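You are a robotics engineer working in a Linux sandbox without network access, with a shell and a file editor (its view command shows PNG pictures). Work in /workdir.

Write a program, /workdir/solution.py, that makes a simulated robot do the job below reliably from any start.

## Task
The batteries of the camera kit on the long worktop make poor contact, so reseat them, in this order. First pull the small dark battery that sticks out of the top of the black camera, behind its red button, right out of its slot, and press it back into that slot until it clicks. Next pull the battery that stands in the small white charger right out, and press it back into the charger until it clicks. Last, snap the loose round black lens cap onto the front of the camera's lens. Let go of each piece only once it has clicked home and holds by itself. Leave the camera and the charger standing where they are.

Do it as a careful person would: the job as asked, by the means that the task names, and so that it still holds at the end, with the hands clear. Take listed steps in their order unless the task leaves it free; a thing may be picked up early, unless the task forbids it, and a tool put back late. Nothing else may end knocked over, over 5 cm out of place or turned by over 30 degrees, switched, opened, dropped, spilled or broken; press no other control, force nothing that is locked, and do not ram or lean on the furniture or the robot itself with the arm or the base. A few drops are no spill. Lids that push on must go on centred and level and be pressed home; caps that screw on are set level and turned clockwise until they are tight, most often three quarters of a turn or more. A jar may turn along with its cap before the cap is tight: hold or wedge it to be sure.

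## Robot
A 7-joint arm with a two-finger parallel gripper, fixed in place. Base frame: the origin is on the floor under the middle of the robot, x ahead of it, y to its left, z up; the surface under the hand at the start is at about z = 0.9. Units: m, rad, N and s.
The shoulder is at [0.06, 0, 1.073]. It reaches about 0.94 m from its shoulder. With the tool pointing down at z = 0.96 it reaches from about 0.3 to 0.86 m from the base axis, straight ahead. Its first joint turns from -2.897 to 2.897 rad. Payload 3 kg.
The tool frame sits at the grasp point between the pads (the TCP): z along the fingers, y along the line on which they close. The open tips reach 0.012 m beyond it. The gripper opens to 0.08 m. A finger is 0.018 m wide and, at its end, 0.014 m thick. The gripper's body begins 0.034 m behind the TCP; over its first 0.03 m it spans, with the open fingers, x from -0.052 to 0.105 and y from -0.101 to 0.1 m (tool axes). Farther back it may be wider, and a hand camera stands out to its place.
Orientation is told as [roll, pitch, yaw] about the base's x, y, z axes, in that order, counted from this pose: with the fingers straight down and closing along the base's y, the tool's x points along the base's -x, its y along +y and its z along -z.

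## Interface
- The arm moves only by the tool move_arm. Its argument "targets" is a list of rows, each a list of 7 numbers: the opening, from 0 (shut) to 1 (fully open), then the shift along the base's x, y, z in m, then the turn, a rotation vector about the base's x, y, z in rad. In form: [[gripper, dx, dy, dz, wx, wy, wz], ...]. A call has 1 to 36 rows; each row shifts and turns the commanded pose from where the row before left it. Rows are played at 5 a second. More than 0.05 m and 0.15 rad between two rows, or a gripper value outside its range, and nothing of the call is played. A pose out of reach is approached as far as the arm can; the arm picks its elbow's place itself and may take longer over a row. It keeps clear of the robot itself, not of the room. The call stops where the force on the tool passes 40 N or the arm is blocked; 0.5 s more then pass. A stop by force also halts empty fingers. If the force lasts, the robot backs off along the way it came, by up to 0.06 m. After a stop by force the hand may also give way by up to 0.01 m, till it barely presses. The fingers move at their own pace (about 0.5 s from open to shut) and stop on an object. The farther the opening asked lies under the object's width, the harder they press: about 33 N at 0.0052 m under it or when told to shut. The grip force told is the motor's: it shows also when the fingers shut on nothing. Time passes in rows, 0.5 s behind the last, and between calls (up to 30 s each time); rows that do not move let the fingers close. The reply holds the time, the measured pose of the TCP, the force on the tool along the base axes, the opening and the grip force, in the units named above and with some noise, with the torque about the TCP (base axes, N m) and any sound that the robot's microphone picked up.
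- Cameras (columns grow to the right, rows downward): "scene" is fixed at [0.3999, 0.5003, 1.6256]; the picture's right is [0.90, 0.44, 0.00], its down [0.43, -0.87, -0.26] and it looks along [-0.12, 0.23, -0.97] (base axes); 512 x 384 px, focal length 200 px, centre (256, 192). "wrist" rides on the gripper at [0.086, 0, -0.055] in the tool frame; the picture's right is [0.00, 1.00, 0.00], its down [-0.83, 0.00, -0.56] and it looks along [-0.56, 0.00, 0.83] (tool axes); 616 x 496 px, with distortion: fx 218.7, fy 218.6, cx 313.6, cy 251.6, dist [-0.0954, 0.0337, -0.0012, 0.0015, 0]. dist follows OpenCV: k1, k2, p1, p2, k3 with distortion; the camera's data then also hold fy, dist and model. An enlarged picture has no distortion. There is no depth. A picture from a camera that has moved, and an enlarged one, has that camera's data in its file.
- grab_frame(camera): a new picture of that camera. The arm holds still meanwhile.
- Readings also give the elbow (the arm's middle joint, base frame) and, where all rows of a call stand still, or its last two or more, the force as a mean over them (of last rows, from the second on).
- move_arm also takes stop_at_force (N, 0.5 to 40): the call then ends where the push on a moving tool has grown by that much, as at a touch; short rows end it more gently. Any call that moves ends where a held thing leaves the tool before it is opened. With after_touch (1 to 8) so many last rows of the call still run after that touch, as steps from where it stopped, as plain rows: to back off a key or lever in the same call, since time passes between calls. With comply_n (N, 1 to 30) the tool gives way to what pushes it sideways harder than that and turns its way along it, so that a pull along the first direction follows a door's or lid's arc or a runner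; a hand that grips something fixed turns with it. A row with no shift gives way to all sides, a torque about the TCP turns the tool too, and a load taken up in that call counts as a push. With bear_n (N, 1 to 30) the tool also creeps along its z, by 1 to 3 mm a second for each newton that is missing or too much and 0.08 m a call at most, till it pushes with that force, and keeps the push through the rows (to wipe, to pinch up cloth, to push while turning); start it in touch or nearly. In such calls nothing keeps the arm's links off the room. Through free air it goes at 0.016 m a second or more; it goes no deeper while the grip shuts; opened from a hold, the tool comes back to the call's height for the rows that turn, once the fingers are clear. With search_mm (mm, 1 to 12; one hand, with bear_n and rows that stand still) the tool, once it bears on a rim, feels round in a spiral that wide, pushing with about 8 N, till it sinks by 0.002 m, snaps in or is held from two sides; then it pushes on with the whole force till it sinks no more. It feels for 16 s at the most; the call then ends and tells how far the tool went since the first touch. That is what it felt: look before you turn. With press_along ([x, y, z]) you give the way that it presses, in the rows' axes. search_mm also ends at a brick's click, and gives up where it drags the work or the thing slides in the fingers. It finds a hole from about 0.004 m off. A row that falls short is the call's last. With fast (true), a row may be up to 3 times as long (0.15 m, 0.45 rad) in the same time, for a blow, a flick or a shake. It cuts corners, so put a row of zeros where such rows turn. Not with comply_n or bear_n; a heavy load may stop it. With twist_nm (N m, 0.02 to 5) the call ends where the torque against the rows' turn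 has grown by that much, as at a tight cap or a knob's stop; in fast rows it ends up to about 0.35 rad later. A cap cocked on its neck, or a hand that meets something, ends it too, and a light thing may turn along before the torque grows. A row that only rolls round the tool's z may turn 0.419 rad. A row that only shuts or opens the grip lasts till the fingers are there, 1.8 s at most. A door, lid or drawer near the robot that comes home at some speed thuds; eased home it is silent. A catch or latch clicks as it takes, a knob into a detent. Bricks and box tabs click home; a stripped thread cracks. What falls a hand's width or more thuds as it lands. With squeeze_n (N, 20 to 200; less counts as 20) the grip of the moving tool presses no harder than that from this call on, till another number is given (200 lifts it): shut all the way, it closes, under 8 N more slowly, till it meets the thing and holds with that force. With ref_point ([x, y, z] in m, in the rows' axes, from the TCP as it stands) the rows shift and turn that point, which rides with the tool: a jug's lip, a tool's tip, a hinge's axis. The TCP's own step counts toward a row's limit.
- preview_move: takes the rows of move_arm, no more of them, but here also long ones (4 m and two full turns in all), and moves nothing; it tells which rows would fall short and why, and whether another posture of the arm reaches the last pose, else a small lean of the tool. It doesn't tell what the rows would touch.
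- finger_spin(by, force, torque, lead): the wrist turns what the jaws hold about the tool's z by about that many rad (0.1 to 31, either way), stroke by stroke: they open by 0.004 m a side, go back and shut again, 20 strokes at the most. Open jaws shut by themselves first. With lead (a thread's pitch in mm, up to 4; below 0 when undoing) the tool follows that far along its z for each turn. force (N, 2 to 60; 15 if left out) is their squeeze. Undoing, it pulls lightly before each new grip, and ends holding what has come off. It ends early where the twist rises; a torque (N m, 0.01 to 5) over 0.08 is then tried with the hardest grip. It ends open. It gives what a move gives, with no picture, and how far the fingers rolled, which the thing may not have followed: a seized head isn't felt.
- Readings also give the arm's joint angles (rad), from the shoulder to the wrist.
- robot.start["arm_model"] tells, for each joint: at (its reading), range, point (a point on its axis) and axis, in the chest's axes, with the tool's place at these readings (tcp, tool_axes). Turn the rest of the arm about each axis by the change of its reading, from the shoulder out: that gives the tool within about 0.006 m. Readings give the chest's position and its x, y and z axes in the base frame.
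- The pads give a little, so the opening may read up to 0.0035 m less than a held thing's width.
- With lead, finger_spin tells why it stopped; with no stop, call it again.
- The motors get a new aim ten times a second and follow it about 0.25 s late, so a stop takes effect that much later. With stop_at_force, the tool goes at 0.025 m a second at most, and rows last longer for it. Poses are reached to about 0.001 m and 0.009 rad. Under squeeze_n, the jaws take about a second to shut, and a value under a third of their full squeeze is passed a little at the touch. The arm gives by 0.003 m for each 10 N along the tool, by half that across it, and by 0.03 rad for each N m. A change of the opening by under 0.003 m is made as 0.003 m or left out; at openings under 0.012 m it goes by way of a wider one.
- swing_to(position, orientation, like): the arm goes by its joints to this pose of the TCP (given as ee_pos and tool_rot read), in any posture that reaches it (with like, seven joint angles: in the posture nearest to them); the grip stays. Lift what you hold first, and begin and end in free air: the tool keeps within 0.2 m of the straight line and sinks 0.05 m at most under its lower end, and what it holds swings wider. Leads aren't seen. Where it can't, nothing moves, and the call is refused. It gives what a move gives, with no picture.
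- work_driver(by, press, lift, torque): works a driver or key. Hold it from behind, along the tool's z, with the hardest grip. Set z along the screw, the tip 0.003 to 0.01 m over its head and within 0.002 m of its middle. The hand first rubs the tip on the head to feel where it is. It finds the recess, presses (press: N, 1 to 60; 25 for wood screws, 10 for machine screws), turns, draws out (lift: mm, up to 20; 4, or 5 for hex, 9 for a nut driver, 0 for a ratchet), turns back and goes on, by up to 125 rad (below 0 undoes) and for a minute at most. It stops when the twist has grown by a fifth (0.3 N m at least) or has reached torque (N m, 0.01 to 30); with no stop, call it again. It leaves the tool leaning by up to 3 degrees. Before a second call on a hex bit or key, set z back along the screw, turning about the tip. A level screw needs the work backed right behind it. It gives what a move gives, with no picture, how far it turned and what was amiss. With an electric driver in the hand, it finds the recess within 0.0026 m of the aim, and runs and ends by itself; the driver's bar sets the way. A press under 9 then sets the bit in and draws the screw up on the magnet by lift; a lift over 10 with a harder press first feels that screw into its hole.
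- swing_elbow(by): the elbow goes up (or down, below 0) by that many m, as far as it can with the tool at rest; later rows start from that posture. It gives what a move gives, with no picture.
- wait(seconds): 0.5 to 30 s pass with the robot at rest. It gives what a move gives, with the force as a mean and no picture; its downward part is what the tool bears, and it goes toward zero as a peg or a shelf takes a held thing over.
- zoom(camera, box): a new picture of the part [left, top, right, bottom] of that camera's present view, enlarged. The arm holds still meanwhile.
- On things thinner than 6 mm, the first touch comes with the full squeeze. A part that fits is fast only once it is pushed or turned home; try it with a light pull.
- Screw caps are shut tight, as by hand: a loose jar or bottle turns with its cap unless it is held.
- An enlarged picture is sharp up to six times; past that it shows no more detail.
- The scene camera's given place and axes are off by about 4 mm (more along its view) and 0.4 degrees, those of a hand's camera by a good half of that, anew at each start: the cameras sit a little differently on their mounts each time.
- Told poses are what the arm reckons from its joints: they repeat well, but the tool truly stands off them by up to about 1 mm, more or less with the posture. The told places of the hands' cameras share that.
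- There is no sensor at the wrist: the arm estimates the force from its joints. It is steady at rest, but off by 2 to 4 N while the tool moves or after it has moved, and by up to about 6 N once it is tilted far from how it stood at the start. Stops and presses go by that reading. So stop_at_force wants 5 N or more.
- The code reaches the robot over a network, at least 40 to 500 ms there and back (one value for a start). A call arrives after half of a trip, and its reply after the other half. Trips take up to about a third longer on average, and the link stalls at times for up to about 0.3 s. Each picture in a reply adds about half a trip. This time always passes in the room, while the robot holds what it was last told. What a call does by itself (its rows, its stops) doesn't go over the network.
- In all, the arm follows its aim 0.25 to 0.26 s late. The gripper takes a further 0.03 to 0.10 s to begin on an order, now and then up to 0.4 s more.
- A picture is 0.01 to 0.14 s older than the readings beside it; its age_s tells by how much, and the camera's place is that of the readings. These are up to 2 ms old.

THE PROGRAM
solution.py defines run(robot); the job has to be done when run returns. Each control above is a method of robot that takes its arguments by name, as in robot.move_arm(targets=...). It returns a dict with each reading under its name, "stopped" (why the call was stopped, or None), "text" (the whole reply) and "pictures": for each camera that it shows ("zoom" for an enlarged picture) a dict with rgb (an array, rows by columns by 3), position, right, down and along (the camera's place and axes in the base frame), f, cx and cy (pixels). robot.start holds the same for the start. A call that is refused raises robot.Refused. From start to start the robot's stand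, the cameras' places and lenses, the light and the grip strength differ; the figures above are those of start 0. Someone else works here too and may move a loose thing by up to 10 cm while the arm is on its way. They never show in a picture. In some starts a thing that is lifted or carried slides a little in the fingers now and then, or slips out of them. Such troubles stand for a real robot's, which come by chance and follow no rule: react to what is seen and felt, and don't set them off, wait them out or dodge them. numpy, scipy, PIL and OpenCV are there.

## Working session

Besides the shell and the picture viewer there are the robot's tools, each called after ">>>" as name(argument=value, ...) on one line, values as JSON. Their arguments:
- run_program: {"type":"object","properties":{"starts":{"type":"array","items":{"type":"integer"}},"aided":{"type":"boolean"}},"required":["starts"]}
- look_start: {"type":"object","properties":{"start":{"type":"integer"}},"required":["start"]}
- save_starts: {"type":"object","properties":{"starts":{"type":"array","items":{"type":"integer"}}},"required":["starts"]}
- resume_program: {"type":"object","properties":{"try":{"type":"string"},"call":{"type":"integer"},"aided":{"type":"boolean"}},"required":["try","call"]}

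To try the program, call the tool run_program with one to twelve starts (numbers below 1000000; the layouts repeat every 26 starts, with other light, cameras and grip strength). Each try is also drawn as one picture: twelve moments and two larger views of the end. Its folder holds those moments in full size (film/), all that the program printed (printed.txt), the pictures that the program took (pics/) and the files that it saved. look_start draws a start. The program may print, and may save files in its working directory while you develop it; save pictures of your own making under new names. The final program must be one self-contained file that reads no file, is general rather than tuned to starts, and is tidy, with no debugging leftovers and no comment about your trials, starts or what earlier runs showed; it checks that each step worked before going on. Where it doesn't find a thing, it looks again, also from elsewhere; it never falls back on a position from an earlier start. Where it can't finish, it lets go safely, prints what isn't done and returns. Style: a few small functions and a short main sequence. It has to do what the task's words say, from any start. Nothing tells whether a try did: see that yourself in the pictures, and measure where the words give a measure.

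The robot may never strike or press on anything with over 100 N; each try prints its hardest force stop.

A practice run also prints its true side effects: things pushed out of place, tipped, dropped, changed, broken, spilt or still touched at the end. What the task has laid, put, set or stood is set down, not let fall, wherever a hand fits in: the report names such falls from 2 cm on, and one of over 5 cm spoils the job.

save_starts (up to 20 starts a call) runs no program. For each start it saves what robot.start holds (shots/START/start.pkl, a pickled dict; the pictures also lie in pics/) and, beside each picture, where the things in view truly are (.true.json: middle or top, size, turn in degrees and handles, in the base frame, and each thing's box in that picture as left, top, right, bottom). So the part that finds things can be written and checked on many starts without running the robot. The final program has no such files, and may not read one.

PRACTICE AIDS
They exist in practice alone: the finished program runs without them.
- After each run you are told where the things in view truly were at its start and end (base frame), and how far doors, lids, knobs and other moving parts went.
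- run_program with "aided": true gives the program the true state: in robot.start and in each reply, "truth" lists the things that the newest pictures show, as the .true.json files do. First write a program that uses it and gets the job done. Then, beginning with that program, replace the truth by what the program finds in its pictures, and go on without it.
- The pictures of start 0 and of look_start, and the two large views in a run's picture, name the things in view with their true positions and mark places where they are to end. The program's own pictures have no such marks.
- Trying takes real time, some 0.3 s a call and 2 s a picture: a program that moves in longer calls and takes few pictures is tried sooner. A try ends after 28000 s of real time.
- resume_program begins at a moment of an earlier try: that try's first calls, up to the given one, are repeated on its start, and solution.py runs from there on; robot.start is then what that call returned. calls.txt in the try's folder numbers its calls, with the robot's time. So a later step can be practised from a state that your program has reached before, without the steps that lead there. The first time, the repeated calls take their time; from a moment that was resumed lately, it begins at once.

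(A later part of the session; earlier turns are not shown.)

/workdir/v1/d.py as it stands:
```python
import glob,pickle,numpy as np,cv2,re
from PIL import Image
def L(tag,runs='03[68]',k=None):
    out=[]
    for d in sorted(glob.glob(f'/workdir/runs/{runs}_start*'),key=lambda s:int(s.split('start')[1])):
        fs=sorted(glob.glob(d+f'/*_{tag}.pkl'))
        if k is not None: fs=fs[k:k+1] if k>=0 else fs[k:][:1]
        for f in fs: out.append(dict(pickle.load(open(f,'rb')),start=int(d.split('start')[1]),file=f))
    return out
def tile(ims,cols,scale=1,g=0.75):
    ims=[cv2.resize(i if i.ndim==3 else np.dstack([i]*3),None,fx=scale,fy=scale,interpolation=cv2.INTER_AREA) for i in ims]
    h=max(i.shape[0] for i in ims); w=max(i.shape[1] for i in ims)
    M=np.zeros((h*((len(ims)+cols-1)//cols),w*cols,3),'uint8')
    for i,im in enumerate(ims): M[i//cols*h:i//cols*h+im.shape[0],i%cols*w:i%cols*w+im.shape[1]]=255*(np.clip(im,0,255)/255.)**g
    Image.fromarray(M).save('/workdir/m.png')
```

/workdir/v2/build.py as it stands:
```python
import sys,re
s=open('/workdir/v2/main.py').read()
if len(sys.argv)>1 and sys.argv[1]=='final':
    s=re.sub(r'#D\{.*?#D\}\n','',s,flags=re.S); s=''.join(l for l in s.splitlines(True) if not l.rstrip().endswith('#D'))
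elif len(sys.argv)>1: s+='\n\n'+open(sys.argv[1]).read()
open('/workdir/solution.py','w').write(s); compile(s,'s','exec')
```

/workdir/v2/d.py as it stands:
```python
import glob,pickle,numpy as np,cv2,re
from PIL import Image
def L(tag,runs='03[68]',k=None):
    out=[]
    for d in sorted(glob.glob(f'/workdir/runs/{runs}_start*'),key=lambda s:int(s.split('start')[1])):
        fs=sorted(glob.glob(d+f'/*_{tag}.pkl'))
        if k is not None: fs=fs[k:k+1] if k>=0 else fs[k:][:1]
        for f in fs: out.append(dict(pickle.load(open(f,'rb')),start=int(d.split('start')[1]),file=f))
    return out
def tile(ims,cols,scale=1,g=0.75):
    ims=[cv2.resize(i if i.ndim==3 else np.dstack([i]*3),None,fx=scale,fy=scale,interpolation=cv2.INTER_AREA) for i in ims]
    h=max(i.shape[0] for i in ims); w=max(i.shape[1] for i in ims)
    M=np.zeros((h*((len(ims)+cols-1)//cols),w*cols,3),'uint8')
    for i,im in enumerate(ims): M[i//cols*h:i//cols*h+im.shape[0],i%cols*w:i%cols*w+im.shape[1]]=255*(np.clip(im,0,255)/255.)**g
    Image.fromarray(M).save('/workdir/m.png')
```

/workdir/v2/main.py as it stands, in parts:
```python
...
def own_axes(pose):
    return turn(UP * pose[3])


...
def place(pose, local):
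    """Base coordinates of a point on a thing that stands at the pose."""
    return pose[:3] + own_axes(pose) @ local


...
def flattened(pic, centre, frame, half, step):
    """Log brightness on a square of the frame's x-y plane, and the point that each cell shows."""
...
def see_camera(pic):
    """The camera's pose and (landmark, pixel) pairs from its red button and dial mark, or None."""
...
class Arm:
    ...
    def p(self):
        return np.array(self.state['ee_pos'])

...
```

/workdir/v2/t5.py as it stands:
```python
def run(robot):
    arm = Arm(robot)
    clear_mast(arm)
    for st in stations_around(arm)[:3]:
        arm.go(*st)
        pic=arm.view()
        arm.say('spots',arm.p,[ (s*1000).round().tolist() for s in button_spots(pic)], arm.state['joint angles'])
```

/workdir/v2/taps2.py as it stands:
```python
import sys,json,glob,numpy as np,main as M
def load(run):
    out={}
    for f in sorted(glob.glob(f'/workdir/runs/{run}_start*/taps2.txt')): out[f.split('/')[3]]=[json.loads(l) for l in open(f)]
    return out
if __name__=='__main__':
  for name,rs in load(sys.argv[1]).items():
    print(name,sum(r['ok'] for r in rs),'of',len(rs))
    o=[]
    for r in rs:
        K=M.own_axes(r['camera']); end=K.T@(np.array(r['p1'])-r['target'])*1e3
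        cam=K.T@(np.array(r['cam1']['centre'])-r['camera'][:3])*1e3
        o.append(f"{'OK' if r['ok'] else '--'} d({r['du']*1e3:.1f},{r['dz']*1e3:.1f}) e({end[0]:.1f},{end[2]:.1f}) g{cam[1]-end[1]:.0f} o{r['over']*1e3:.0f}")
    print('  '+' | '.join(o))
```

```bash
cd /workdir/v2; sed -n 358,398p main.py; python taps2.py 065; python taps2.py 064; python build.py
```

```text
    """Bring the arm to the front if it stands behind the robot's mast."""
    forward = turn(UP * -0.7 * np.sign(arm.p[1])) @ arm.p - arm.p
    if "robot's body" in arm.robot.preview_move(targets=[[1, *forward.tolist(), 0, 0, 0]])['text']:
        for position, orientation, joints in PAST_MAST:
            with suppress(arm.robot.Refused):
                arm.state = arm.robot.swing_to(position=position, orientation=orientation, like=joints)
            arm.say('swing', arm.state['joint angles'])  #D
        arm.aim_p, arm.aim_R = arm.p, arm.R


def look_for(arm, name, stations, spots, examine):
    """From one station after another, examine the likely spots until the thing is found."""
    for station in stations:
        with suppress(OutOfReach):
            arm.go(*station)
            for spot in [s for s in spots(arm.view()) if 0.3 < np.hypot(*s[:2]) < 0.92][:3]:
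                found = examine(spot)
                arm.say('examine', name, spot, found is not None)  #D
                if found is not None:
                    return found
    raise Failed(f'the {name} was not found')


def stations_around(arm):
    """Places to look out over the room from, the nearest first."""
    bearings = sorted(np.linspace(-1.5, 1.5, 7), key=lambda a: abs(a - heading(arm.p)))
    return [(turn(UP * a) @ [radius, 0, height], a, -0.3)
            for count in (3, 7) for radius, height in ((0.46, 1.25), (0.52, 1.2)) for a in bearings[:count]]


def stations_by(camera):
    offsets = [(0.08, -0.1, 0.25), (-0.15, -0.14, 0.25), (0.2, -0.22, 0.25), (0, -0.22, 0.25), (0.08, -0.1, 0.25)]
    return [(place(camera, offset), facing(camera), 0) for offset in offsets]


def survey_camera(arm, guess):
    """The camera's pose from three sides, which also tell the wrist camera's mounting error; or None."""
    sights = []
    for roll in (-0.96, 0.96, 0):
        arm.go(place(guess, 0.153 * UP), facing(guess) + roll, 0)
        pic = arm.zoom(place(guess, BUTTON[2] * UP), 0.075)
065_start46 12 of 16
  OK d(0.4,0.3) e(0.7,-0.5) g1 o28 | -- d(0.5,-0.4) e(0.5,0.4) g5 o28 | OK d(-1.2,0.6) e(0.1,-0.7) g2 o28 | OK d(-0.2,-0.9) e(0.1,-0.1) g3 o28 | OK d(0.6,0.0) e(0.6,-0.3) g3 o20 | -- d(-0.4,1.4) e(0.5,-0.9) g5 o28 | OK d(-0.9,0.3) e(0.3,-0.6) g3 o20 | OK d(1.1,-0.8) e(0.2,0.3) g3 o28 | OK d(0.8,0.7) e(0.8,-0.8) g2 o28 | OK d(-1.0,-0.8) e(-0.3,-0.8) g3 o28 | -- d(0.6,0.9) e(0.1,-0.8) g4 o20 | OK d(1.0,-0.3) e(-0.1,-0.2) g3 o28 | OK d(-0.3,0.2) e(1.7,-0.4) g1 o28 | OK d(0.4,1.5) e(0.4,-1.7) g2 o28 | OK d(-0.3,0.1) e(0.1,-1.0) g2 o20 | -- d(1.2,-0.7) e(0.3,-0.5) g4 o20
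065_start48 11 of 16
  OK d(-0.3,0.5) e(0.1,-1.3) g1 o20 | OK d(1.2,1.1) e(-1.0,-1.7) g2 o28 | OK d(-0.2,1.1) e(1.1,-1.5) g1 o28 | -- d(-0.3,-0.7) e(0.3,-1.0) g4 o20 | OK d(-1.2,-0.2) e(-0.2,-1.2) g2 o20 | OK d(0.2,0.6) e(-0.1,-1.5) g1 o28 | OK d(-1.1,-0.2) e(1.1,-0.3) g2 o28 | OK d(-0.6,1.4) e(0.3,-1.6) g1 o20 | OK d(-0.7,-0.3) e(0.7,0.0) g1 o28 | -- d(-0.7,-0.3) e(0.3,-0.7) g1 o20 | OK d(-1.0,1.1) e(0.7,-2.2) g2 o28 | OK d(-0.0,0.5) e(0.6,-1.1) g0 o20 | OK d(-0.9,0.8) e(-1.0,-1.6) g1 o28 | -- d(1.1,-0.9) e(0.2,-0.8) g1 o20 | -- d(-0.5,1.1) e(0.3,-1.9) g1 o28 | -- d(-0.9,0.6) e(-0.1,-1.4) g2 o20
065_start56 2 of 4
  OK d(0.2,1.0) e(-0.2,-1.3) g1 o28 | OK d(0.7,1.3) e(0.1,-1.7) g2 o20 | -- d(0.2,1.5) e(0.7,-0.1) g3 o20 | -- d(0.1,0.5) e(-0.3,0.1) g1 o20
064_start46 7 of 18
  -- d(0.5,-0.3) e(1.3,-0.7) g10 o12 | OK d(0.9,0.4) e(-0.2,-0.0) g3 o12 | -- d(-0.9,-1.8) e(1.2,0.1) g4 o12 | OK d(0.4,-0.0) e(0.5,-0.9) g1 o12 | -- d(-0.3,-1.8) e(1.4,0.7) g4 o12 | -- d(0.8,-0.7) e(0.4,-1.1) g5 o12 | OK d(0.9,-0.8) e(-0.0,0.2) g2 o12 | -- d(1.4,-1.5) e(2.0,-1.3) g5 o12 | OK d(0.0,0.2) e(0.2,-0.7) g2 o12 | -- d(1.4,-1.7) e(0.9,0.6) g4 o12 | -- d(1.1,0.2) e(1.1,-1.8) g9 o12 | -- d(0.1,-1.6) e(1.5,-1.5) g5 o12 | OK d(-1.4,0.4) e(1.1,-1.0) g2 o12 | OK d(0.8,0.8) e(-0.2,-1.2) g3 o12 | -- d(1.3,-1.0) e(0.3,0.2) g4 o12 | -- d(-0.3,-0.4) e(1.1,-0.4) g17 o12 | OK d(1.5,0.2) e(0.8,-0.8) g2 o12 | -- d(1.5,-0.7) e(-0.6,-0.6) g7 o12
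064_start48 0 of 8
  -- d(-0.3,-0.0) e(1.2,0.4) g4 o12 | -- d(0.7,1.2) e(-0.6,0.1) g4 o12 | -- d(1.0,-0.6) e(0.3,-0.5) g3 o12 | -- d(1.0,-0.4) e(0.0,0.2) g4 o12 | -- d(-0.3,-1.6) e(1.1,0.1) g3 o12 | -- d(-1.5,-1.0) e(0.1,0.2) g4 o12 | -- d(1.2,-0.0) e(0.0,0.1) g4 o12 | -- d(0.4,-1.7) e(0.2,0.5) g3 o12
064_start52 4 of 7
  OK d(0.6,0.3) e(0.1,0.3) g-0 o12 | OK d(0.3,0.9) e(0.4,-0.8) g2 o12 | OK d(-0.3,-1.1) e(1.4,0.5) g1 o12 | -- d(-0.1,-1.8) e(-0.1,0.9) g4 o12 | OK d(-0.3,-1.1) e(0.1,0.3) g1 o12 | -- d(1.5,-0.2) e(-0.1,0.1) g4 o12 | -- d(-0.2,-0.6) e(0.2,0.3) g4 o12
064_start53 7 of 11
  OK d(-1.2,0.9) e(1.1,-0.9) g2 o12 | -- d(-1.0,-1.0) e(-0.5,-1.2) g3 o12 | -- d(1.4,-0.1) e(0.5,-0.8) g5 o12 | OK d(-0.2,0.4) e(-1.1,-0.3) g1 o12 | OK d(0.6,-1.2) e(-0.2,-0.1) g1 o12 | -- d(-0.5,-0.7) e(1.0,0.0) g11 o12 | -- d(0.8,-1.0) e(0.7,0.4) g4 o12 | OK d(0.9,-0.1) e(-0.9,-0.3) g2 o12 | OK d(-0.2,0.0) e(0.4,-0.7) g2 o12 | OK d(0.9,0.4) e(0.8,-0.6) g3 o12 | OK d(0.7,-1.7) e(-0.3,0.5) g2 o12
064_start54 1 of 4
  -- d(1.4,-1.0) e(0.8,0.7) g2 o12 | OK d(0.7,1.2) e(0.5,-0.5) g0 o12 | -- d(-0.4,-1.5) e(0.9,0.6) g3 o12 | -- d(0.9,0.2) e(0.8,0.2) g2 o12
064_start56 6 of 10
  OK d(0.3,0.5) e(0.2,-1.0) g0 o12 | OK d(-0.3,0.6) e(0.3,-1.6) g2 o12 | OK d(1.3,-0.1) e(0.2,-0.7) g1 o12 | -- d(1.5,-1.3) e(1.0,-0.5) g3 o12 | -- d(0.1,-0.1) e(-0.1,-0.4) g1 o12 | OK d(1.1,1.0) e(1.3,-1.4) g2 o12 | -- d(1.1,-1.6) e(0.3,-1.0) g3 o12 | OK d(0.8,-0.8) e(0.6,0.2) g1 o12 | -- d(-1.2,0.1) e(0.0,0.6) g8 o12 | OK d(-0.4,-0.3) e(-0.0,-0.7) g2 o12
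```

```bash
cd /workdir/v2; wc -l t1.py t2.py t2x.py t5.py t6.py c?.py; cat t1.py t2x.py | cut -c1-220; ls /workdir /workdir/runs | head -80 | tr '\n' ' '
```

```text
   15 t1.py
   35 t2.py
   40 t2x.py
    7 t5.py
   44 t6.py
   11 c1.py
   24 c2.py
   14 c3.py
   32 c4.py
   16 c5.py
   26 c6.py
  264 total
def run(robot):
    arm=Arm(robot)
    camera=np.array([0.31,0.726,0.9,0])
    def show(tag): arm.say(tag,str(np.round(arm.state['joint angles'],1)))
    for spot in ([0.5,0.55,0.9],[0.56,0.62,0.9],[0.44,0.47,0.9]):
      spot=np.array(spot)
      for off in (150,135,120,105):
        arm.go(*stations_by(camera)[0],grip=1)
        yaw=heading(spot)+np.radians(off)
        arm.go(level(spot) + (TABLE + 0.12) * UP, yaw, 0.3)
        low = spot - hand(yaw, PICK_LEAN) @ PAD_CORNER
        arm.go(low+0.04*UP,yaw,PICK_LEAN); show(f'{spot} {off}')
        arm.go(level(arm.aim_p) + (TABLE + 0.08) * UP, None, 0.2)
        seat = tcp_at_seat(camera, PAD_CORNER + hand(0, PICK_LEAN).T @ UP * CAP_FACE)
        arm.go(seat - np.array([0,0.09,0]) + 0.03 * UP, facing(camera), FIT_LEAN, step=0.025); show('   fit')
ERR=[-0.0006783381288479624, 0.0004424892192067943, 0.00016752728756356793, -0.0017699744019758184, -5.7637962689602755e-05, 0.00021395472884889517]
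HOME=[0.31186212956259696, 0.6728249199966678, 0.9, -0.001472505964664944]
SEED=6
N=40
PAR=lambda r:(r.uniform(-.0025,.0025),r.uniform(-.0008,.0016),0,.055,.012)
def run(robot):
    import glob, json
    arm=Arm(robot); arm.grip=0; arm.keep=lambda p:None; arm.latched=False
    arm.mount_error=np.array(ERR); rng=np.random.default_rng(SEED)
    camera=home=np.array(HOME); F0=PAD_CORNER + hand(0, PICK_LEAN).T @ UP * CAP_FACE
    say=arm.say; arm.say=lambda *a:None
    for trial in range(N):
        seen=aim_at_lens(arm,camera)
        if seen is None or not holds_cap(arm) or abs(nearest(seen[3]-home[3],0))>0.4 or np.linalg.norm((seen-home)[:2])>0.08: say('end',str(seen)); return
        moved=(seen-camera); camera=seen; K=own_axes(camera); ahead=K[:,1]
        du,dz,pitch,back,over=PAR(rng)
        seat=tcp_at_seat(camera,F0)
        arm.go(seat-(back+0.03)*ahead,facing(camera),FIT_LEAN+pitch,step=0.03); arm.go(seat-back*ahead,step=0.025)
        face=cap_in_hand(arm)
        if face is None: say('noface'); return
        tilt=arm.truth.get('lens cap',{}).get('tilt')
        target=place(camera,CAP_SEAT+[du,0,dz])-hand(facing(camera),FIT_LEAN+pitch)@face
        stroke=target-arm.p; arm.log=[]; pre=(K.T@(arm.p-arm.aim_p)*1e3).tolist()
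        lean0=np.arctan2(arm.R[2,0],-arm.R[2,2])-FIT_LEAN; yaw0=nearest(heading(arm.R[:,1])-np.pi/2-facing(camera),0)
        arm.shift(stroke*(1+over/np.linalg.norm(stroke)),yaw=facing(camera),lean=FIT_LEAN+pitch,rows=1,fast=True)
        rec=dict(pre=pre,ok=arm.latched,du=du*1e3,dz=dz*1e3,pitch=pitch*57.3,back=float(stroke@ahead)*1e3,over=over*1e3,face=(hand(0,PICK_LEAN)@(face-F0)*1e3).tolist(),end=(K.T@(arm.p-target)*1e3).tolist(),stroke=(K.T@st
        c0=camera; arm.zoom(place(camera,0.04*UP),0.1); t=arm.truth['camera']
        rec['cam']=(K.T@(np.array(t['centre'])-camera[:3])*1e3).tolist()[:2]+[nearest(t['yaw']-np.degrees(camera[3]),0,360)]
        arm.log=[]
        if arm.latched:
            arm.shift(0.001*UP); arm.move(tcp_at_seat(home,face)+0.001*UP,yaw=facing(home),rows=10); rec['drag']=arm.latched
            ahead=own_axes(home)[:,1]
            for k in range(6):
                if arm.latched: arm.shift([-0.01*UP-0.06*ahead,-0.014*UP-0.06*ahead,-0.012*UP-0.08*ahead][k%3],yaw=facing(home),rows=1,fast=True); rec['log']+=f' k{k}'
                if arm.latched: arm.move(tcp_at_seat(home,face),yaw=facing(home),rows=12)
            rec['popped']=not arm.latched
        else: arm.go(arm.aim_p-0.03*ahead,step=0.015)
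        print(json.dumps(rec),file=open('taps.txt','a'))
        if arm.latched: say('stuck'); return
        arm.zoom(place(camera,0.04*UP),0.1); t=arm.truth['camera']; camera=np.r_[t['centre'][:2],TABLE,np.radians(t['yaw'])]
/workdir: dev m.png m_scene_0.png m_scene_18.png m_scene_9.png m_wrist_0.png m_wrist_18.png m_wrist_9.png pics runs shots solution.py start0 summ.py v1 v2  /workdir/runs: 003_start1 004_start0 005_start0 006_start0 007_start0 008_start0 009_start0 010_start0 011_start0 012_start0 013_start0 014_start0 015_start0 016_start0 017_start0 018_start0 019_start0 020_start0 021_start0 022_start0 023_start0 024_start0 025_start0 026_start0 027_start0 028_start0 029_start0 030_start0 031_start0 032_start0 033_start0 034_start0 035_start0 036_start1 036_start2 036_start3 036_start4 037_start2 038_start10 038_start11 038_start12 038_start13 038_start14 038_start5 038_start6 038_start7 038_start8 038_start9 039_start0 040_start0 041_start0 042_start0 042_start15 043_start16 043_start17 043_start18 043_start19 043_start20 043_start21 043_start22 043_start23 
```

```bash
cd /workdir; ls dev v1; for i in 014 015 016 017 018 019 020 021 022 023 024 025 026 027 028 029 030 031 032 033 034 035; do echo "== $i: $(ls runs/${i}_start0 | tr '\n' ' ' | cut -c1-150)"; head -c 420 runs/${i}_start0/printed.txt; echo; done
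```

```text
dev:
base.py
cal1.py
cal2.py
dim1.py
e009.npy
e1.py
e10.py
e11.py
e12.py
e13.py
e14.py
e15.py
e16.py
e17.py
e18.py
e19.py
e2.py
e20.py
e21.py
e22.py
e23.py
e3.py
e4.py
e5.py
e6.py
e7.py
e8.py
e9.py
geo.py
last.sh
lev.py
mont.py
tap.py

v1:
E.pkl
a.py
c1.py
c2.py
c3.py
c4.py
core.py
d.py
see.py
t1.py
t2.py
== 014: calls.txt film film.png pics printed.txt solution.py 
 t 21.4 [0.362, 0.4916, 0.9996] [-0.005, -0.731, 1.576] F [0.8, -1.2, -1.7] M [0.28, -0.06, 0.1] op 0.0572 32.6  ['10.24 times; it has an f, cx and cy of its own'] camera: [0.36, 0.626, 0.948] y0.0 t0 | lens cap: [0.362, 0.502, 0.996] y180.0 t90
 t 27.2 [0.3287, 0.5007, 1.2506] [1.382, -1.566, 0.187] F [1.3, -2.1, -2.8] M [0.45, -0.14, 0.35] op 0.0572 33.1  [] camera: [0.36, 0.626, 0.948] y0.0 t0 | lens cap: [0.329, 
== 015: calls.txt film film.png pics printed.txt solution.py 
 t 21.4 [0.362, 0.4916, 0.9996] [-0.005, -0.731, 1.576] F [0.8, -1.2, -1.7] M [0.28, -0.06, 0.1] op 0.0572 32.6  ['10.24 times; it has an f, cx and cy of its own'] camera: [0.36, 0.626, 0.948] y0.0 t0 | lens cap: [0.362, 0.502, 0.996] y180.0 t90
 t 27.6 [0.3308, 0.5007, 1.2507] [0.061, -1.566, 1.501] F [1.4, -1.3, -1.8] M [0.35, -0.16, 0.28] op 0.0572 33.1  [] camera: [0.36, 0.626, 0.948] y0.0 t0 | lens cap: [0.331, 
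== 016: calls.txt film film.png pics printed.txt solution.py 
before t 25.6 [0.3624, 0.5194, 0.9395] [0.003, -0.738, 1.573] F [1.3, -1.3, -0.6] M [0.12, 0.14, 0.11] op 0.0572 32.7  [] camera: [0.36, 0.626, 0.948] y0.0 t0 | lens cap: [0.362, 0.53, 0.936] y178.0 t90
tap 0.05 3 t 26.9 [0.3626, 0.5526, 0.9399] [0.002, -0.736, 1.573] F [1.9, -3.9, 0.8] M [0.15, -0.14, 0.25] op 0.0572 33.6  [] camera: [0.36, 0.63, 0.948] y1.0 t0 | lens cap: [0.362, 0.563, 0.936] y178.0 t90
before t 2
== 017: calls.txt film film.png pics printed.txt solution.py 
before t 25.9 [0.362, 0.5508, 0.9421] [0.003, -0.736, 1.569] F [0.5, -2.3, -1.8] M [0.17, -0.13, 0.0] op 0.0572 32.7  [] camera: [0.36, 0.629, 0.948] y0.0 t1 | lens cap: [0.362, 0.561, 0.939] y178.0 t90
push 0 t 26.9 [0.3623, 0.5522, 0.9417] [0.005, -0.736, 1.569] F [0.6, -2.1, -2.0] M [0.13, -0.09, 0.1] op 0.0572 32.9  [] camera: [0.36, 0.63, 0.948] y0.0 t0 | lens cap: [0.362, 0.563, 0.938] y178.0 t90
push 1 t 28.0 
== 018: calls.txt film film.png pics printed.txt solution.py 
before t 25.8 [0.3627, 0.5179, 0.9408] [0.003, -0.738, 1.573] F [0.5, -1.4, 0.1] M [0.13, 0.13, 0.03] op 0.0572 32.7  [] camera: [0.36, 0.626, 0.948] y0.0 t0 | lens cap: [0.363, 0.529, 0.937] y178.0 t90
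tap 0.03 0.018 t 26.8 [0.3622, 0.5658, 0.9402] [0.003, -0.736, 1.573] F [0.8, -2.8, -1.8] M [0.2, -0.15, 0.24] op 0.0572 32.9  [] camera: [0.357, 0.644, 0.948] y2.0 t0 | lens cap: [0.362, 0.577, 0.937] y178.0 t90
befo
== 019: calls.txt film film.png pics printed.txt solution.py 
slide t 27.3 [0.359, 0.5851, 0.9408] [-0.002, -0.731, 1.576] F [1.4, -2.5, -2.3] M [0.27, -0.07, 0.28] op 0.0572 33.2  [] camera: [0.362, 0.661, 0.948] y1.0 t0 | lens cap: [0.359, 0.596, 0.937] y-180.0 t90
slide t 30.8 [0.3614, 0.6208, 0.9409] [-0.002, -0.73, 1.583] F [0.8, -1.6, -2.3] M [0.1, -0.07, 0.19] op 0.0572 33.0  [] camera: [0.364, 0.697, 0.948] y1.0 t0 | lens cap: [0.361, 0.631, 0.938] y-179.0 t90
slide t 3
== 020: calls.txt film film.png pics printed.txt solution.py 
OFF (0, 0, 0)
push 0 t 60.1 [0.369, 0.8459, 0.9411] [0.0, -0.733, 1.639] F [0.7, -2.9, -1.8] M [0.25, -0.05, 0.18] op 0.0572 33.6  [] camera: [0.361, 0.923, 0.948] y4.0 t0 | lens cap: [0.368, 0.856, 0.938] y-178.0 t90 | ring 89.2
push 1 t 61.0 [0.3699, 0.8459, 0.9411] [0.005, -0.735, 1.637] F [-1.1, -7.3, -3.6] M [0.23, -0.07, 0.18] op 0.0572 33.0  [] camera: [0.362, 0.923, 0.948] y4.0 t0 | lens cap: [0.369, 0.856, 0
== 021: calls.txt film film.png pics printed.txt solution.py 
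TRIAL 0.05 [0.075] [0] ['heard: snap'] None moved [0.001 0.024 0.   ] yaw 0.0 0.0 capoff [ 0.002 -0.066 -0.011] ring 1.1 y 0.65
   back []
still on

== 022: calls.txt film film.png pics printed.txt solution.py 
TRIAL 0.05 [0.075] [0] ['heard: snap'] None moved [0.001 0.024 0.   ] yaw 0.0 0.0 capoff [ 0.002 -0.066 -0.011] ring 0.4 y 0.65
   back []
TRIAL 0.05 [0.1, -0.04] [0, 0] [] None moved [-0.001  0.031  0.   ] yaw 0.0 0.0 capoff [ 0.003 -0.087 -0.011] ring 1.2 y 0.663
TRIAL 0.05 [0.085] [0] ['heard: snap'] None moved [0.001 0.033 0.   ] yaw 0.0 0.0 capoff [ 0.001 -0.065 -0.011] ring 2.9 y 0.696
   back []
TRIAL 0.05 [0.
== 023: calls.txt film film.png pics printed.txt solution.py 
touch t 26.0 [0.3627, 0.5497, 0.941] [0.003, -0.736, 1.569] F [0.6, -2.2, -1.4] M [0.07, -0.08, 0.06] op 0.0572 32.7  [] camera: [0.36, 0.627, 0.948] y0.0 t0 | lens cap: [0.362, 0.56, 0.938] y179.0 t90 | ring -0.0
push 0 t 27.0 [0.3629, 0.5509, 0.9401] [0.005, -0.736, 1.569] F [0.8, -2.1, -1.0] M [0.1, -0.07, 0.17] op 0.0572 32.9  [] camera: [0.36, 0.629, 0.948] y1.0 t0 | lens cap: [0.363, 0.562, 0.937] y178.0 t90 | 
== 024: calls.txt film film.png pics printed.txt solution.py 
  down 0.004 [ 0.  -2.3  5.7] camera: [0.359, 0.631, 0.948] y2.0 t0 | lens cap: [0.363, 0.564, 0.936] y-173.0 t89
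  down 0 [ 0.  -2.7  7.1] camera: [0.359, 0.631, 0.948] y2.0 t0 | lens cap: [0.363, 0.564, 0.935] y-173.0 t89
  down 1 [ 0.7 -3.3  8. ] camera: [0.359, 0.632, 0.948] y2.0 t0 | lens cap: [0.363, 0.565, 0.935] y-174.0 t89
  down 2 [ 0.3 -2.9  8.6] camera: [0.359, 0.631, 0.948] y2.0 t1 | lens cap: [0.364, 0.
== 025: calls.txt film film.png pics printed.txt solution.py 
TRIAL 0.001 0 0
   0 [ 0.2 -0.6  3. ] camera: [0.361, 0.627, 0.948] y1.0 t0 | lens cap: [0.363, 0.56, 0.936] y178.0 t90 []
   1 [ 0.4 -2.2  5.7] camera: [0.361, 0.627, 0.948] y1.0 t0 | lens cap: [0.363, 0.56, 0.936] y178.0 t90 []
   2 [-0.5 -3.5  8.3] camera: [0.36, 0.628, 0.948] y1.0 t1 | lens cap: [0.364, 0.561, 0.935] y177.0 t91 []
   3 [ 0.5 -5.  10.9] camera: [0.36, 0.628, 0.949] y2.0 t1 | lens cap: [0.364, 0.56
== 026: calls.txt film film.png pics printed.txt solution.py 
T 5 0 9 1 [] [-1.4 -2.3  4.8] mv [-2.  4.  0.] yaw 1.0 3.0 tilt 0 cap 90 89 0.929
T 5 -1.5 9 1 ['snap'] [ 1.1 -3.9 12.5] mv [-1.  3.  0.] yaw 2.0 4.0 tilt 1 cap 89 90 0.935
T 8 -2 9 1 [] [ 0.4 -2.2  5.9] mv [-3.  7.  0.] yaw 3.0 6.0 tilt 0 cap 90 89 0.929
T 5 0 9 4 [] [-0.9 -2.9  6. ] mv [-2.  3.  0.] yaw 6.0 8.0 tilt 0 cap 89 88 0.929
T 5 -1.5 9 4 [] [-1.8 -0.2  3.2] mv [-1.  3.  0.] yaw 7.0 8.0 tilt 0 cap 87 87 0.9
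== 027: calls.txt film film.png pics printed.txt solution.py 
T 3 0 [60, -30] [] [0. 0. 0.] mv [-1. 49.  0.] yaw 0.0 0.0 tilt 0 cap 90 90 0.937
T 5 0 [60, -30] [] [0. 0. 0.] mv [-3. 47.  0.] yaw 0.0 1.0 tilt 0 cap 90 90 0.937
T 1 3 [60, -30] [] [-0.6 -2.4  3.6] mv [-5. 51.  0.] yaw 1.0 3.0 tilt 0 cap 90 90 0.935
T 3 0 [40] [] [0. 0. 0.] mv [-4. 37.  0.] yaw 3.0 4.0 tilt 0 cap 90 90 0.937
T 0 5 [60, -30] [] [ 0.2 -3.2  5.1] mv [-9. 52.  0.] yaw 4.0 7.0 tilt 0 cap 90 92 0.931
T 3
== 028: calls.txt film film.png pics printed.txt solution.py 
T 54 [70] 0 (0, 0, 0) ['snap'] [0.2 0.4 0.2] mv [ 1. 15.  0.] yaw 0.0 0.0 cap 90 0.937 0.641
   back ['pop'] None
T 52 [70] 0 (0, 0, 0) [] [ 0.1 -0.   0.1] mv [-4. 20.  0.] yaw 0.0 4.0 cap 90 0.937 0.657
T 50 [70] 0 (0, 0, 0) ['snap'] [ 0.6 -0.9 -0.3] mv [-1. 18.  0.] yaw 4.0 4.0 cap 90 0.937 0.675
   back ['pop'] None
T 48 [70] 0 (0, 0, 0) [] [-0.5 -0.1 -0.1] mv [-2. 21.  0.] yaw 1.0 1.0 cap 91 0.938 0.641
T 46 [70]
== 029: calls.txt film film.png pics printed.txt solution.py 
40 [52] 0 0 0 0 -- 0.3 0.2 0.4 mv 13 dy 1.0 90
43 [56] 0 0 0 0 OK -0.3 0.0 -0.0 mv 12 dy 0.0 90
47 [60] 0 0 0 0 OK -0.4 -0.2 -0.0 mv 12 dy 0.0 90
40 [52] 0 0 0 0 OK 0.4 -0.3 -0.1 mv 11 dy 0.0 90
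43 [56] 0 0 0 0 OK 0.3 -0.4 -0.4 mv 12 dy 0.0 90
47 [60] 0 0 0 0 OK 0.2 -0.1 -0.4 mv 12 dy 0.0 90
40 [52] 0 0 0 0 OK 0.3 0.0 0.2 mv 12 dy -1.0 90
43 [56] 0 0 0 0 OK -0.0 0.1 0.6 mv 12 dy -1.0 90
47 [60] 0 0 0 0 OK 1.1 0.4 0.5
== 030: calls.txt film film.png pics printed.txt solution.py 
66 [80] 0 0 0 0 OK -0.3 -0.0 0.5 mv 18 dy 0.0 90
86 [100] 0 0 0 0 -- 0.0 0.7 0.2 mv 24 dy 8.0 91
66 [80] 0 0 0 0 OK 0.9 0.2 0.4 mv 13 dy 0.0 90
86 [100] 0 0 0 0 -- 0.7 0.2 -0.0 mv 14 dy 4.0 90
66 [80] 0 0 0 0 -- 0.0 0.0 -0.0 mv 20 dy 7.0 90
86 [100] 0 0 0 0 OK 0.2 -0.4 0.0 mv 12 dy 1.0 90
66 [80] 0 0 0 0 OK 0.4 -0.2 -0.2 mv 13 dy 1.0 90
86 [100] 0 0 0 0 OK 0.3 0.4 -0.5 mv 11 dy 1.0 90
66 [80] 0 0 0 0 OK 0.6 0.0 -0.1 
== 031: calls.txt film film.png pics printed.txt solution.py 
1.5 0 0 (0, 0) -- 0.0 0.1 0.2 mv 14 dy 4.0 90
-1.5 0 0 (0, 0) -- -0.8 0.2 -0.0 mv 14 dy 6.0 90
0 0 1.5 (0, 0) OK 1.0 0.1 -0.1 mv 13 dy 0.0 90
    back [] -12 0
0 0 -1.5 (0, 0) -- 0.3 -0.1 0.6 mv 13 dy 3.0 90
2.5 0 0 (0, 0) -- 0.5 0.0 0.1 mv 15 dy 5.0 90
-2.5 0 0 (0, 0) OK 0.8 -0.0 1.0 mv 11 dy 0.0 90
    back [] -12 1
0 0 2.5 (0, 0) -- 0.6 -1.0 -0.2 mv 15 dy 3.0 90
0 0 -2.5 (0, 0) OK 0.0 -0.1 -0.2 mv 11 dy 0.0 90
   
== 032: calls.txt film film.png pics printed.txt solution.py 
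20 [30] 0 0 -1.5 (0, 0) -- 0.1 0.1 0.1 mv 9 dy 1.0 91
29 [40] 0 0 -1.5 (0, 0) -- 0.4 0.1 0.5 mv 11 dy 1.0 90
36 [48] 0 0 -1.5 (0, 0) -- 0.5 -0.1 -0.2 mv 14 dy 4.0 90
44 [56] 0 0 -1.5 (0, 0) -- 0.5 0.3 -0.2 mv 13 dy 5.0 90
20 [30] 0 0 -1.5 (0, 0) -- 0.2 1.0 -0.0 mv 11 dy 1.0 90
29 [40] 0 0 -1.5 (0, 0) -- 0.6 0.3 0.2 mv 11 dy 4.0 90
36 [48] 0 0 -1.5 (0, 0) -- 0.9 0.6 -0.7 mv 13 dy 3.0 90
44 [56] 0 0 -1.5 (0, 0) -- 0.2 
== 033: calls.txt camerabattery.pkl film film.png pics printed.txt solution.py sparebattery.pkl 
above t 6.5 [0.3113, 0.6492, 0.9976] [0.003, 0.0, 1.567] F [0.8, -0.3, -0.7] M [0.03, 0.16, 0.08] op 0.0329 0.1  [] camera: [0.36, 0.626, 0.948] y0.0 t0 | camera b: [0.311, 0.649, 0.962] y0.0 t0
touch t 9.3 [0.3106, 0.649, 0.984] [0.003, 0.0, 1.569] F [-0.7, -0.9, -0.5] M [0.13, 0.06, 0.09] op 0.0327 0.1 stopped in row 10: the force on the tool changed by as much  [] camera: [0.36, 0.626, 0.948] y0.0 t0 | camera b: [
== 034: calls.txt film film.png pics printed.txt solution.py 
0 0.04 0.009 0.0 z0 0.9552 [[], [], ['pop'], [], []] dz0.7 F[1.0, -3.5, 15.2] 0/1 host [0.15, 0.676, 0.921] 0.0 bat 0.953 t 1
     press 3 ['snap'] 14.1
0 0.06 0.009 0.0 z0 0.955 [['pop'], ['snap'], ['pop'], [], []] dz0.5 F[-3.0, -7.2, 14.9] 0/2 host [0.15, 0.676, 0.921] 0.0 bat 0.953 t 1
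     press 4 ['snap'] 19.2
0 0.08 0.009 0.0 z0 0.9551 [['pop'], ['snap'], ['pop'], [], []] dz0.5 F[-1.1, -5.0, 14.7] 0/2 host [0.1
== 035: calls.txt film film.png pics printed.txt solution.py 
0 0.06 200 (0, 0) z0 0.9552 0.947 32.7 tilt:pop press3:snap 13.3 host [0.15, 0.675, 0.921] 0.0
0 0.06 200 (0, 0) z0 0.9551 0.948 33.5 shut:pop push:snap tilt:pop press4:snap 18.7 host [0.15, 0.674, 0.921] 0.0
0 0.06 200 (0, 0) z0 0.9552 0.948 33.4 tilt:pop press3:snap unpress:pop 13.2 host [0.15, 0.674, 0.921] 0.0
   top press ['snap'] 0.9797
0 0.06 200 (0, 0) z0 0.9551 0.948 33.4 tilt:pop press3:snap 13.5 host [0.15
```

```bash
cd /workdir; cut -c1-250 runs/020_start0/printed.txt | sed 's/\[[-0-9. ,]*\] F/F/; s/ M \[[^]]*\]//' | head -24; cat runs/025_start0/printed.txt | cut -c1-150 | head -30; cat runs/026_start0/printed.txt | head -20; tail -32 runs/026_start0/solution.py | cut -c1-220
```

```text
OFF (0, 0, 0)
push 0 t 60.1 [0.369, 0.8459, 0.9411] F [0.7, -2.9, -1.8] op 0.0572 33.6  [] camera: [0.361, 0.923, 0.948] y4.0 t0 | lens cap: [0.368, 0.856, 0.938] y-178.0 t90 | ring 89.2
push 1 t 61.0 [0.3699, 0.8459, 0.9411] F [-1.1, -7.3, -3.6] op 0.0572 33.0  [] camera: [0.362, 0.923, 0.948] y4.0 t0 | lens cap: [0.369, 0.856, 0.938] y-178.0 t90 | ring 89.2
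push 2 t 62.0 [0.3695, 0.8469, 0.9406] F [0.0, -5.8, -4.2] op 0.0572 33.1  ['heard: snap'] camera: [0.362, 0.923, 0.948] y4.0 t0 | lens cap: [0.368, 0.857, 0.937] y-177.0 t90 | ring 89.0
pull 0 t 63.1 [0.3694, 0.8469, 0.9406] F [0.3, -4.4, -3.7] op 0.0572 33.4  [] camera: [0.362, 0.923, 0.948] y4.0 t0 | lens cap: [0.368, 0.857, 0.937] y-177.0 t90 | ring 89.1
pull 1 t 64.1 [0.3691, 0.8466, 0.9408] F [0.1, -1.3, -3.6] op 0.0572 33.1  [] camera: [0.362, 0.922, 0.948] y4.0 t0 | lens cap: [0.368, 0.857, 0.937] y-177.0 t90 | ring 89.0
pull 2 t 65.2 [0.3694, 0.8454, 0.941] F [0.1, -1.2, -3.6] op 0.0572 32.3  [] camera: [0.362, 0.921, 0.948] y4.0 t0 | lens cap: [0.368, 0.856, 0.938] y-176.0 t90 | ring 89.2
pull 3 t 66.2 [0.3696, 0.8446, 0.9415] F [1.0, -0.9, -3.2] op 0.0572 32.1  [] camera: [0.362, 0.921, 0.948] y4.0 t1 | lens cap: [0.369, 0.855, 0.938] y-174.0 t90 | ring 89.3
pull 4 t 67.3 [0.369, 0.8429, 0.9414] F [0.3, -1.2, -4.0] op 0.0572 33.1  [] camera: [0.362, 0.919, 0.948] y4.0 t1 | lens cap: [0.368, 0.853, 0.938] y-173.0 t89 | ring 89.4
pull 5 t 68.3 [0.3695, 0.8423, 0.9412] F [0.0, -1.0, -3.4] op 0.0572 32.5  [] camera: [0.362, 0.918, 0.948] y4.0 t0 | lens cap: [0.368, 0.853, 0.938] y-174.0 t90 | ring 89.5
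pull 6 t 69.4 [0.3698, 0.8414, 0.9413] F [0.0, -1.4, -4.0] op 0.0572 32.8  [] camera: [0.363, 0.917, 0.948] y4.0 t1 | lens cap: [0.369, 0.852, 0.938] y-174.0 t89 | ring 89.5
pull 7 t 70.5 [0.3702, 0.8404, 0.9414] F [0.1, -1.2, -3.9] op 0.0572 32.6  [] camera: [0.363, 0.917, 0.948] y4.0 t1 | lens cap: [0.369, 0.851, 0.938] y-174.0 t90 | ring 89.5
jerk t 72.3 [0.3723, 0.7999, 0.942] F [1.5, -1.6, -1.8] op 0.0572 32.7  [] camera: [0.365, 0.876, 0.949] y4.0 t1 | lens cap: [0.371, 0.81, 0.939] y-171.0 t89 | ring 89.6
OFF (0.002, 0, 0)
push 0 t 75.2 [0.3758, 0.7986, 0.941] F [1.4, -0.9, -1.3] op 0.0572 32.8  [] camera: [0.369, 0.874, 0.948] y4.0 t0 | lens cap: [0.375, 0.809, 0.937] y-174.0 t90 | ring 89.6
push 1 t 76.1 [0.3754, 0.7995, 0.9408] F [1.6, -1.2, -1.6] op 0.0572 32.7  [] camera: [0.368, 0.875, 0.948] y4.0 t0 | lens cap: [0.374, 0.81, 0.937] y-175.0 t90 | ring 89.5
push 2 t 77.2 [0.3756, 0.8011, 0.9407] F [1.4, -0.3, -2.1] op 0.0572 32.9  [] camera: [0.368, 0.877, 0.948] y4.0 t0 | lens cap: [0.375, 0.811, 0.937] y-175.0 t90 | ring 89.4
push 3 t 78.0 [0.3756, 0.8018, 0.9409] F [1.3, -1.3, -1.5] op 0.0572 32.7  [] camera: [0.368, 0.878, 0.948] y4.0 t0 | lens cap: [0.374, 0.812, 0.937] y-175.0 t90 | ring 89.4
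push 4 t 79.1 [0.375, 0.8026, 0.9407] F [1.4, -1.2, -1.5] op 0.0572 33.2  [] camera: [0.368, 0.879, 0.948] y4.0 t0 | lens cap: [0.374, 0.813, 0.937] y-175.0 t90 | ring 89.4
push 5 t 80.0 [0.3753, 0.8041, 0.9406] F [0.3, -0.4, -2.0] op 0.0572 32.7  [] camera: [0.368, 0.88, 0.948] y4.0 t0 | lens cap: [0.374, 0.815, 0.937] y-175.0 t90 | ring 89.4
push 6 t 81.0 [0.3751, 0.805, 0.9408] F [1.1, -0.4, -2.3] op 0.0572 32.6  [] camera: [0.368, 0.881, 0.948] y4.0 t0 | lens cap: [0.374, 0.815, 0.937] y-175.0 t90 | ring 89.4
push 7 t 81.8 [0.375, 0.8059, 0.9405] F [0.9, -0.8, -2.1] op 0.0572 32.5  [] camera: [0.368, 0.882, 0.948] y4.0 t0 | lens cap: [0.374, 0.816, 0.937] y-175.0 t90 | ring 89.4
push 8 t 82.9 [0.3747, 0.8068, 0.9406] F [1.0, -0.5, -1.5] op 0.0572 33.0  [] camera: [0.367, 0.883, 0.948] y4.0 t0 | lens cap: [0.374, 0.817, 0.937] y-176.0 t90 | ring 89.4
push 9 t 83.7 [0.3745, 0.8076, 0.9406] F [0.8, -0.2, -1.1] op 0.0572 33.2  [] camera: [0.367, 0.884, 0.948] y4.0 t0 | lens cap: [0.373, 0.818, 0.937] y-176.0 t90 | ring 89.4
TRIAL 0.001 0 0
   0 [ 0.2 -0.6  3. ] camera: [0.361, 0.627, 0.948] y1.0 t0 | lens cap: [0.363, 0.56, 0.936] y178.0 t90 []
   1 [ 0.4 -2.2  5.7] camera: [0.361, 0.627, 0.948] y1.0 t0 | lens cap: [0.363, 0.56, 0.936] y178.0 t90 []
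   2 [-0.5 -3.5  8.3] camera: [0.36, 0.628, 0.948] y1.0 t1 | lens cap: [0.364, 0.561, 0.935] y177.0 t91 []
   3 [ 0.5 -5.  10.9] camera: [0.36, 0.628, 0.949] y2.0 t1 | lens cap: [0.364, 0.562, 0.934] y177.0 t91 ['heard: snap']
   back ['heard: pop']
TRIAL 0.0008 -0.0004 0
   0 [ 0.1 -2.3  3.9] camera: [0.36, 0.629, 0.948] y0.0 t0 | lens cap: [0.362, 0.562, 0.936] y179.0 t90 []
   1 [ 0.8 -4.3  6.1] camera: [0.36, 0.629, 0.948] y0.0 t0 | lens cap: [0.362, 0.562, 0.936] y178.0 t90 []
   2 [ 1.6 -3.8  8. ] camera: [0.36, 0.629, 0.948] y0.0 t1 | lens cap: [0.362, 0.562, 0.935] y177.0 t90 []
   3 [ 0.9 -0.2  2.2] camera: [0.36, 0.631, 0.948] y1.0 t0 | lens cap: [0.36, 0.565, 0.929] y-175.0 t89 []
TRIAL 0.001 0 -0.006
   0 [ 1.4 -0.9  2. ] camera: [0.36, 0.633, 0.948] y1.0 t0 | lens cap: [0.363, 0.566, 0.936] y-174.0 t89 []
   1 [ 1.  -1.6  5. ] camera: [0.36, 0.633, 0.948] y1.0 t0 | lens cap: [0.363, 0.566, 0.936] y-173.0 t89 []
   2 [ 1.5 -3.5  8. ] camera: [0.359, 0.633, 0.948] y1.0 t0 | lens cap: [0.363, 0.566, 0.935] y-172.0 t89 []
   3 [ 0.4  1.  -1.5] camera: [0.359, 0.635, 0.948] y2.0 t0 | lens cap: [0.362, 0.569, 0.929] y-167.0 t88 []
T 5 0 9 1 [] [-1.4 -2.3  4.8] mv [-2.  4.  0.] yaw 1.0 3.0 tilt 0 cap 90 89 0.929
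T 5 -1.5 9 1 ['snap'] [ 1.1 -3.9 12.5] mv [-1.  3.  0.] yaw 2.0 4.0 tilt 1 cap 89 90 0.935
T 8 -2 9 1 [] [ 0.4 -2.2  5.9] mv [-3.  7.  0.] yaw 3.0 6.0 tilt 0 cap 90 89 0.929
T 5 0 9 4 [] [-0.9 -2.9  6. ] mv [-2.  3.  0.] yaw 6.0 8.0 tilt 0 cap 89 88 0.929
T 5 -1.5 9 4 [] [-1.8 -0.2  3.2] mv [-1.  3.  0.] yaw 7.0 8.0 tilt 0 cap 87 87 0.929
T 8 -2 9 4 [] [ 0.5 -0.1  4.2] mv [-2.  6.  0.] yaw 8.0 10.0 tilt 0 cap 87 87 0.929
T 8 -4 9 1 [] [ 1.5 -0.7  3.4] mv [-2.  6.  0.] yaw 11.0 12.0 tilt 0 cap 87 86 0.929
T 12 -4 9 1 [] [ 0.3 -1.   4.4] mv [-5. 10.  0.] yaw 12.0 16.0 tilt 0 cap 86 86 0.929
T 7 -2 13 1 [] [-1.2 -3.3  7.8] mv [-2.  4.  0.] yaw 16.0 19.0 tilt 0 cap 85 85 0.929
T 5 0 9 1 [] [-0.8 -1.1  2.8] mv [-1.  3.  0.] yaw 19.0 21.0 tilt 0 cap 85 85 0.929
T 5 -1.5 9 1 [] [1.4 1.2 3.4] mv [-2.  3.  0.] yaw 22.0 23.0 tilt 0 cap 85 84 0.929
T 8 -2 9 1 [] [ 0.  -2.7  3.2] mv [-3.  6.  0.] yaw 24.0 25.0 tilt 0 cap 84 85 0.929
T 5 0 9 4 [] [-1.3 -1.6  2.9] mv [-2.  4.  0.] yaw 26.0 28.0 tilt 0 cap 85 85 0.929
T 5 -1.5 9 4 [] [-0.2 -0.9  1.8] mv [-2.  3.  0.] yaw 28.0 30.0 tilt 0 cap 85 85 0.929
T 8 -2 9 4 [] [ 0.7 -0.1  2.8] mv [-3.  6.  0.] yaw 31.0 33.0 tilt 0 cap 84 84 0.929
T 8 -4 9 1 [] [ 1.6 -0.8  2.8] mv [-4.  5.  0.] yaw 34.0 36.0 tilt 0 cap 85 85 0.929
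T 12 -4 9 1 [] [ 1.4 -1.7  3.4] mv [-8.  8.  0.] yaw 37.0 39.0 tilt 0 cap 85 84 0.929
T 7 -2 13 1 [] [ 0.9 -4.4 10.4] mv [-3.  3.  0.] yaw 41.0 42.0 tilt 0 cap 83 82 0.929
def sz(s,P,half=45):
    w=s.ref['pictures']['scene']; u,v=project(w,np.array([P]))[0]
    return s.note(s.robot.zoom(camera='scene',box=[int(u-half),int(v-half*.75),int(u+half),int(v+half*.75)]))
Arm.sz=sz
CORNER=np.array([-0.009,0,0.012])
def aim(a,off=(0,0,0)):
    a.zb(a.p,0.08)
    c=a.truth['camera']; yaw=np.radians(c['yaw']); K=Rz(yaw)
    Ct=a.R.T@(np.array(a.truth['lens cap']['centre'])-a.p)
    L=np.array(c['centre'])+K@(np.array([0.002,-0.0665,-0.011])+off); n=K@[0,1,0]
    R=K@ori(90,-42); return L-R@Ct,R,n
def heard(r): return [l[7:] for l in r['text'].split('\n') if 'heard' in l]
def popoff(a,n):
    for w in range(8):
        r=a.rows([[0,*(-n*0.003-[0,0,0.001]),0,0,0]])
        if 'pop' in r['text']: return True
    print('still on'); return False
def trial(a,fwd,side,down,k):
    P,R,n=aim(a); u=np.cross(n,[0,0,1])
    a.go(P-n*0.005,R,step=0.02); a.go(P+n*0.000,R); c0=a.truth['camera']; t0=a.truth['lens cap']['tilt']; f0=np.array(a.r['force'])
    r=a.rows([[0,*((n*fwd+u*side+[0,0,-down])/k/1000),0,0,0]]*k); a.zb(a.p,0.08); c=a.truth['camera']
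    print('T',fwd,side,down,k,heard(r),np.round(np.array(r['force'])-f0,1),'mv',np.round(1000*(np.array(c['centre'])-c0['centre'])),'yaw',c0['yaw'],c['yaw'],'tilt',c['tilt'],'cap',t0,a.truth['lens cap']['tilt'],a.truth['
    a.rows([[0,*(-n*0.002+[0,0,down/1000]),0,0,0]]); 
    if 'snap' in r['text'] and 'pop' not in a.r['text'] and not popoff(a,n): return False
    a.rows([[0,*(-n*0.012),0,0,0]])
    return a.r['opening']>0.05
def run(robot):
    a=Arm(robot); a.watch=('camera','lens cap','lens focus ring'); a.grip=0
    for rep in range(2):
      for t in TR:
        if not trial(a,*t): return
TR=((5,0,9,1),(5,-1.5,9,1),(8,-2,9,1),(5,0,9,4),(5,-1.5,9,4),(8,-2,9,4),(8,-4,9,1),(12,-4,9,1),(7,-2,13,1))
```

```bash
cd /workdir/v2; cat > g1.py <<'E'
from d import *; import main as M
ps=L('survey_camera','063')
ps=[p for p in ps if p['start']==50][:3]+[p for p in L('aim_at_lens','063') if p['start']==50][:1]
tile([p['rgb'] for p in ps],2,0.9,0.5)
print([p['rgb'].shape for p in ps])
E
python g1.py
```

```text
[(500, 616, 3), (500, 616, 3), (500, 616, 3), (500, 616, 3)]
```

View /workdir/m.png

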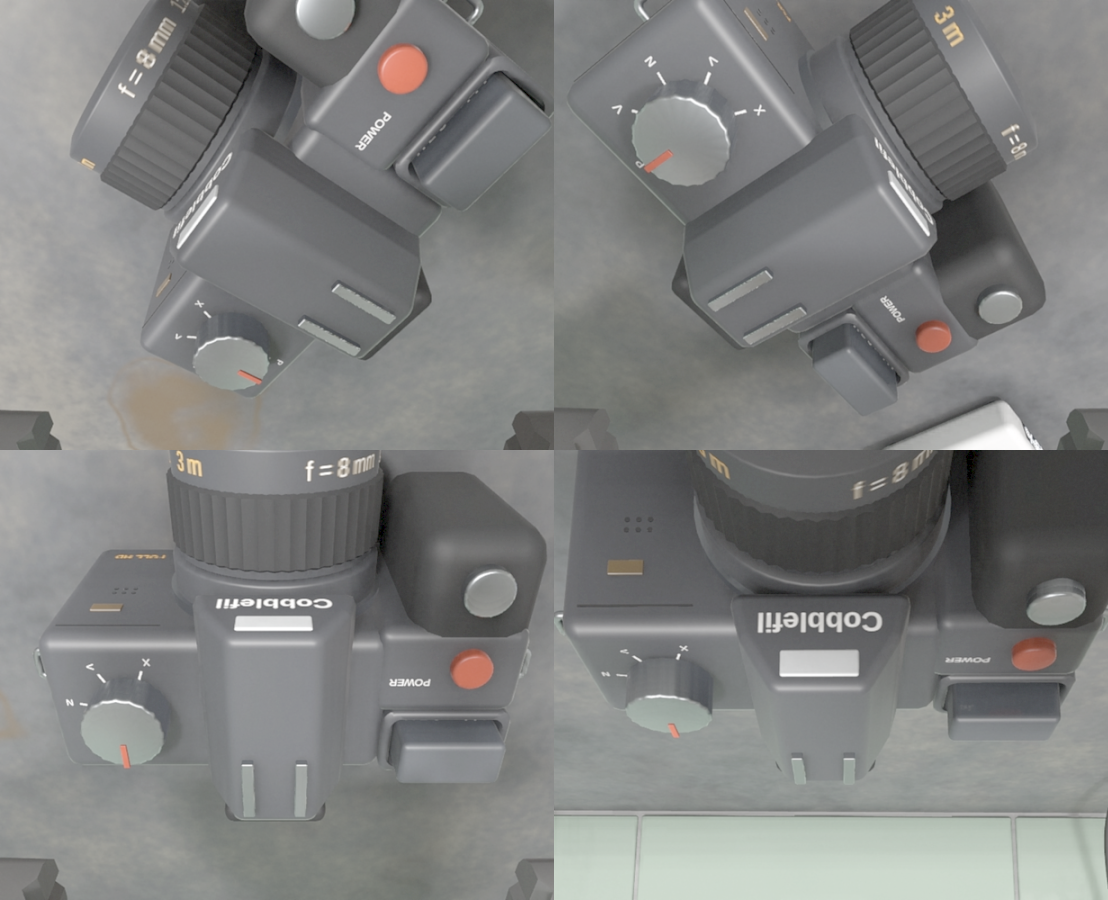

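```bash
cd /workdir/v2; cat > g2.py <<'E'
from d import *; import main as M
ps=[p for p in L('survey_camera','063') if p['start']==50][:3]
pose=np.array([0,0,0.9,0.])
pose=M.see_camera(ps[2])[0]; print(pose)
ims=[]
for z in (0.072,0.096):
  for p in ps:
    im,grid=M.flattened(p,M.place(pose,[0,0,z]),M.own_axes(pose),0.06,0.00025)
    im=np.dstack([np.exp(im)*2.0]*3).clip(0,255).astype('u1')
    for k in range(-6,7):
        c=int(240+k*40); col=(255,0,0) if k==0 else (255,255,0)
        for j in range(-6,7): cv2.circle(im,(c,int(240+j*40)),1,col if j else (255,0,0),-1)
    ims.append(im)
tile(ims,3,0.9,0.7)
E
python g2.py
```

```text
[ 0.30831955  0.67469424  0.9        -0.00229994]
```

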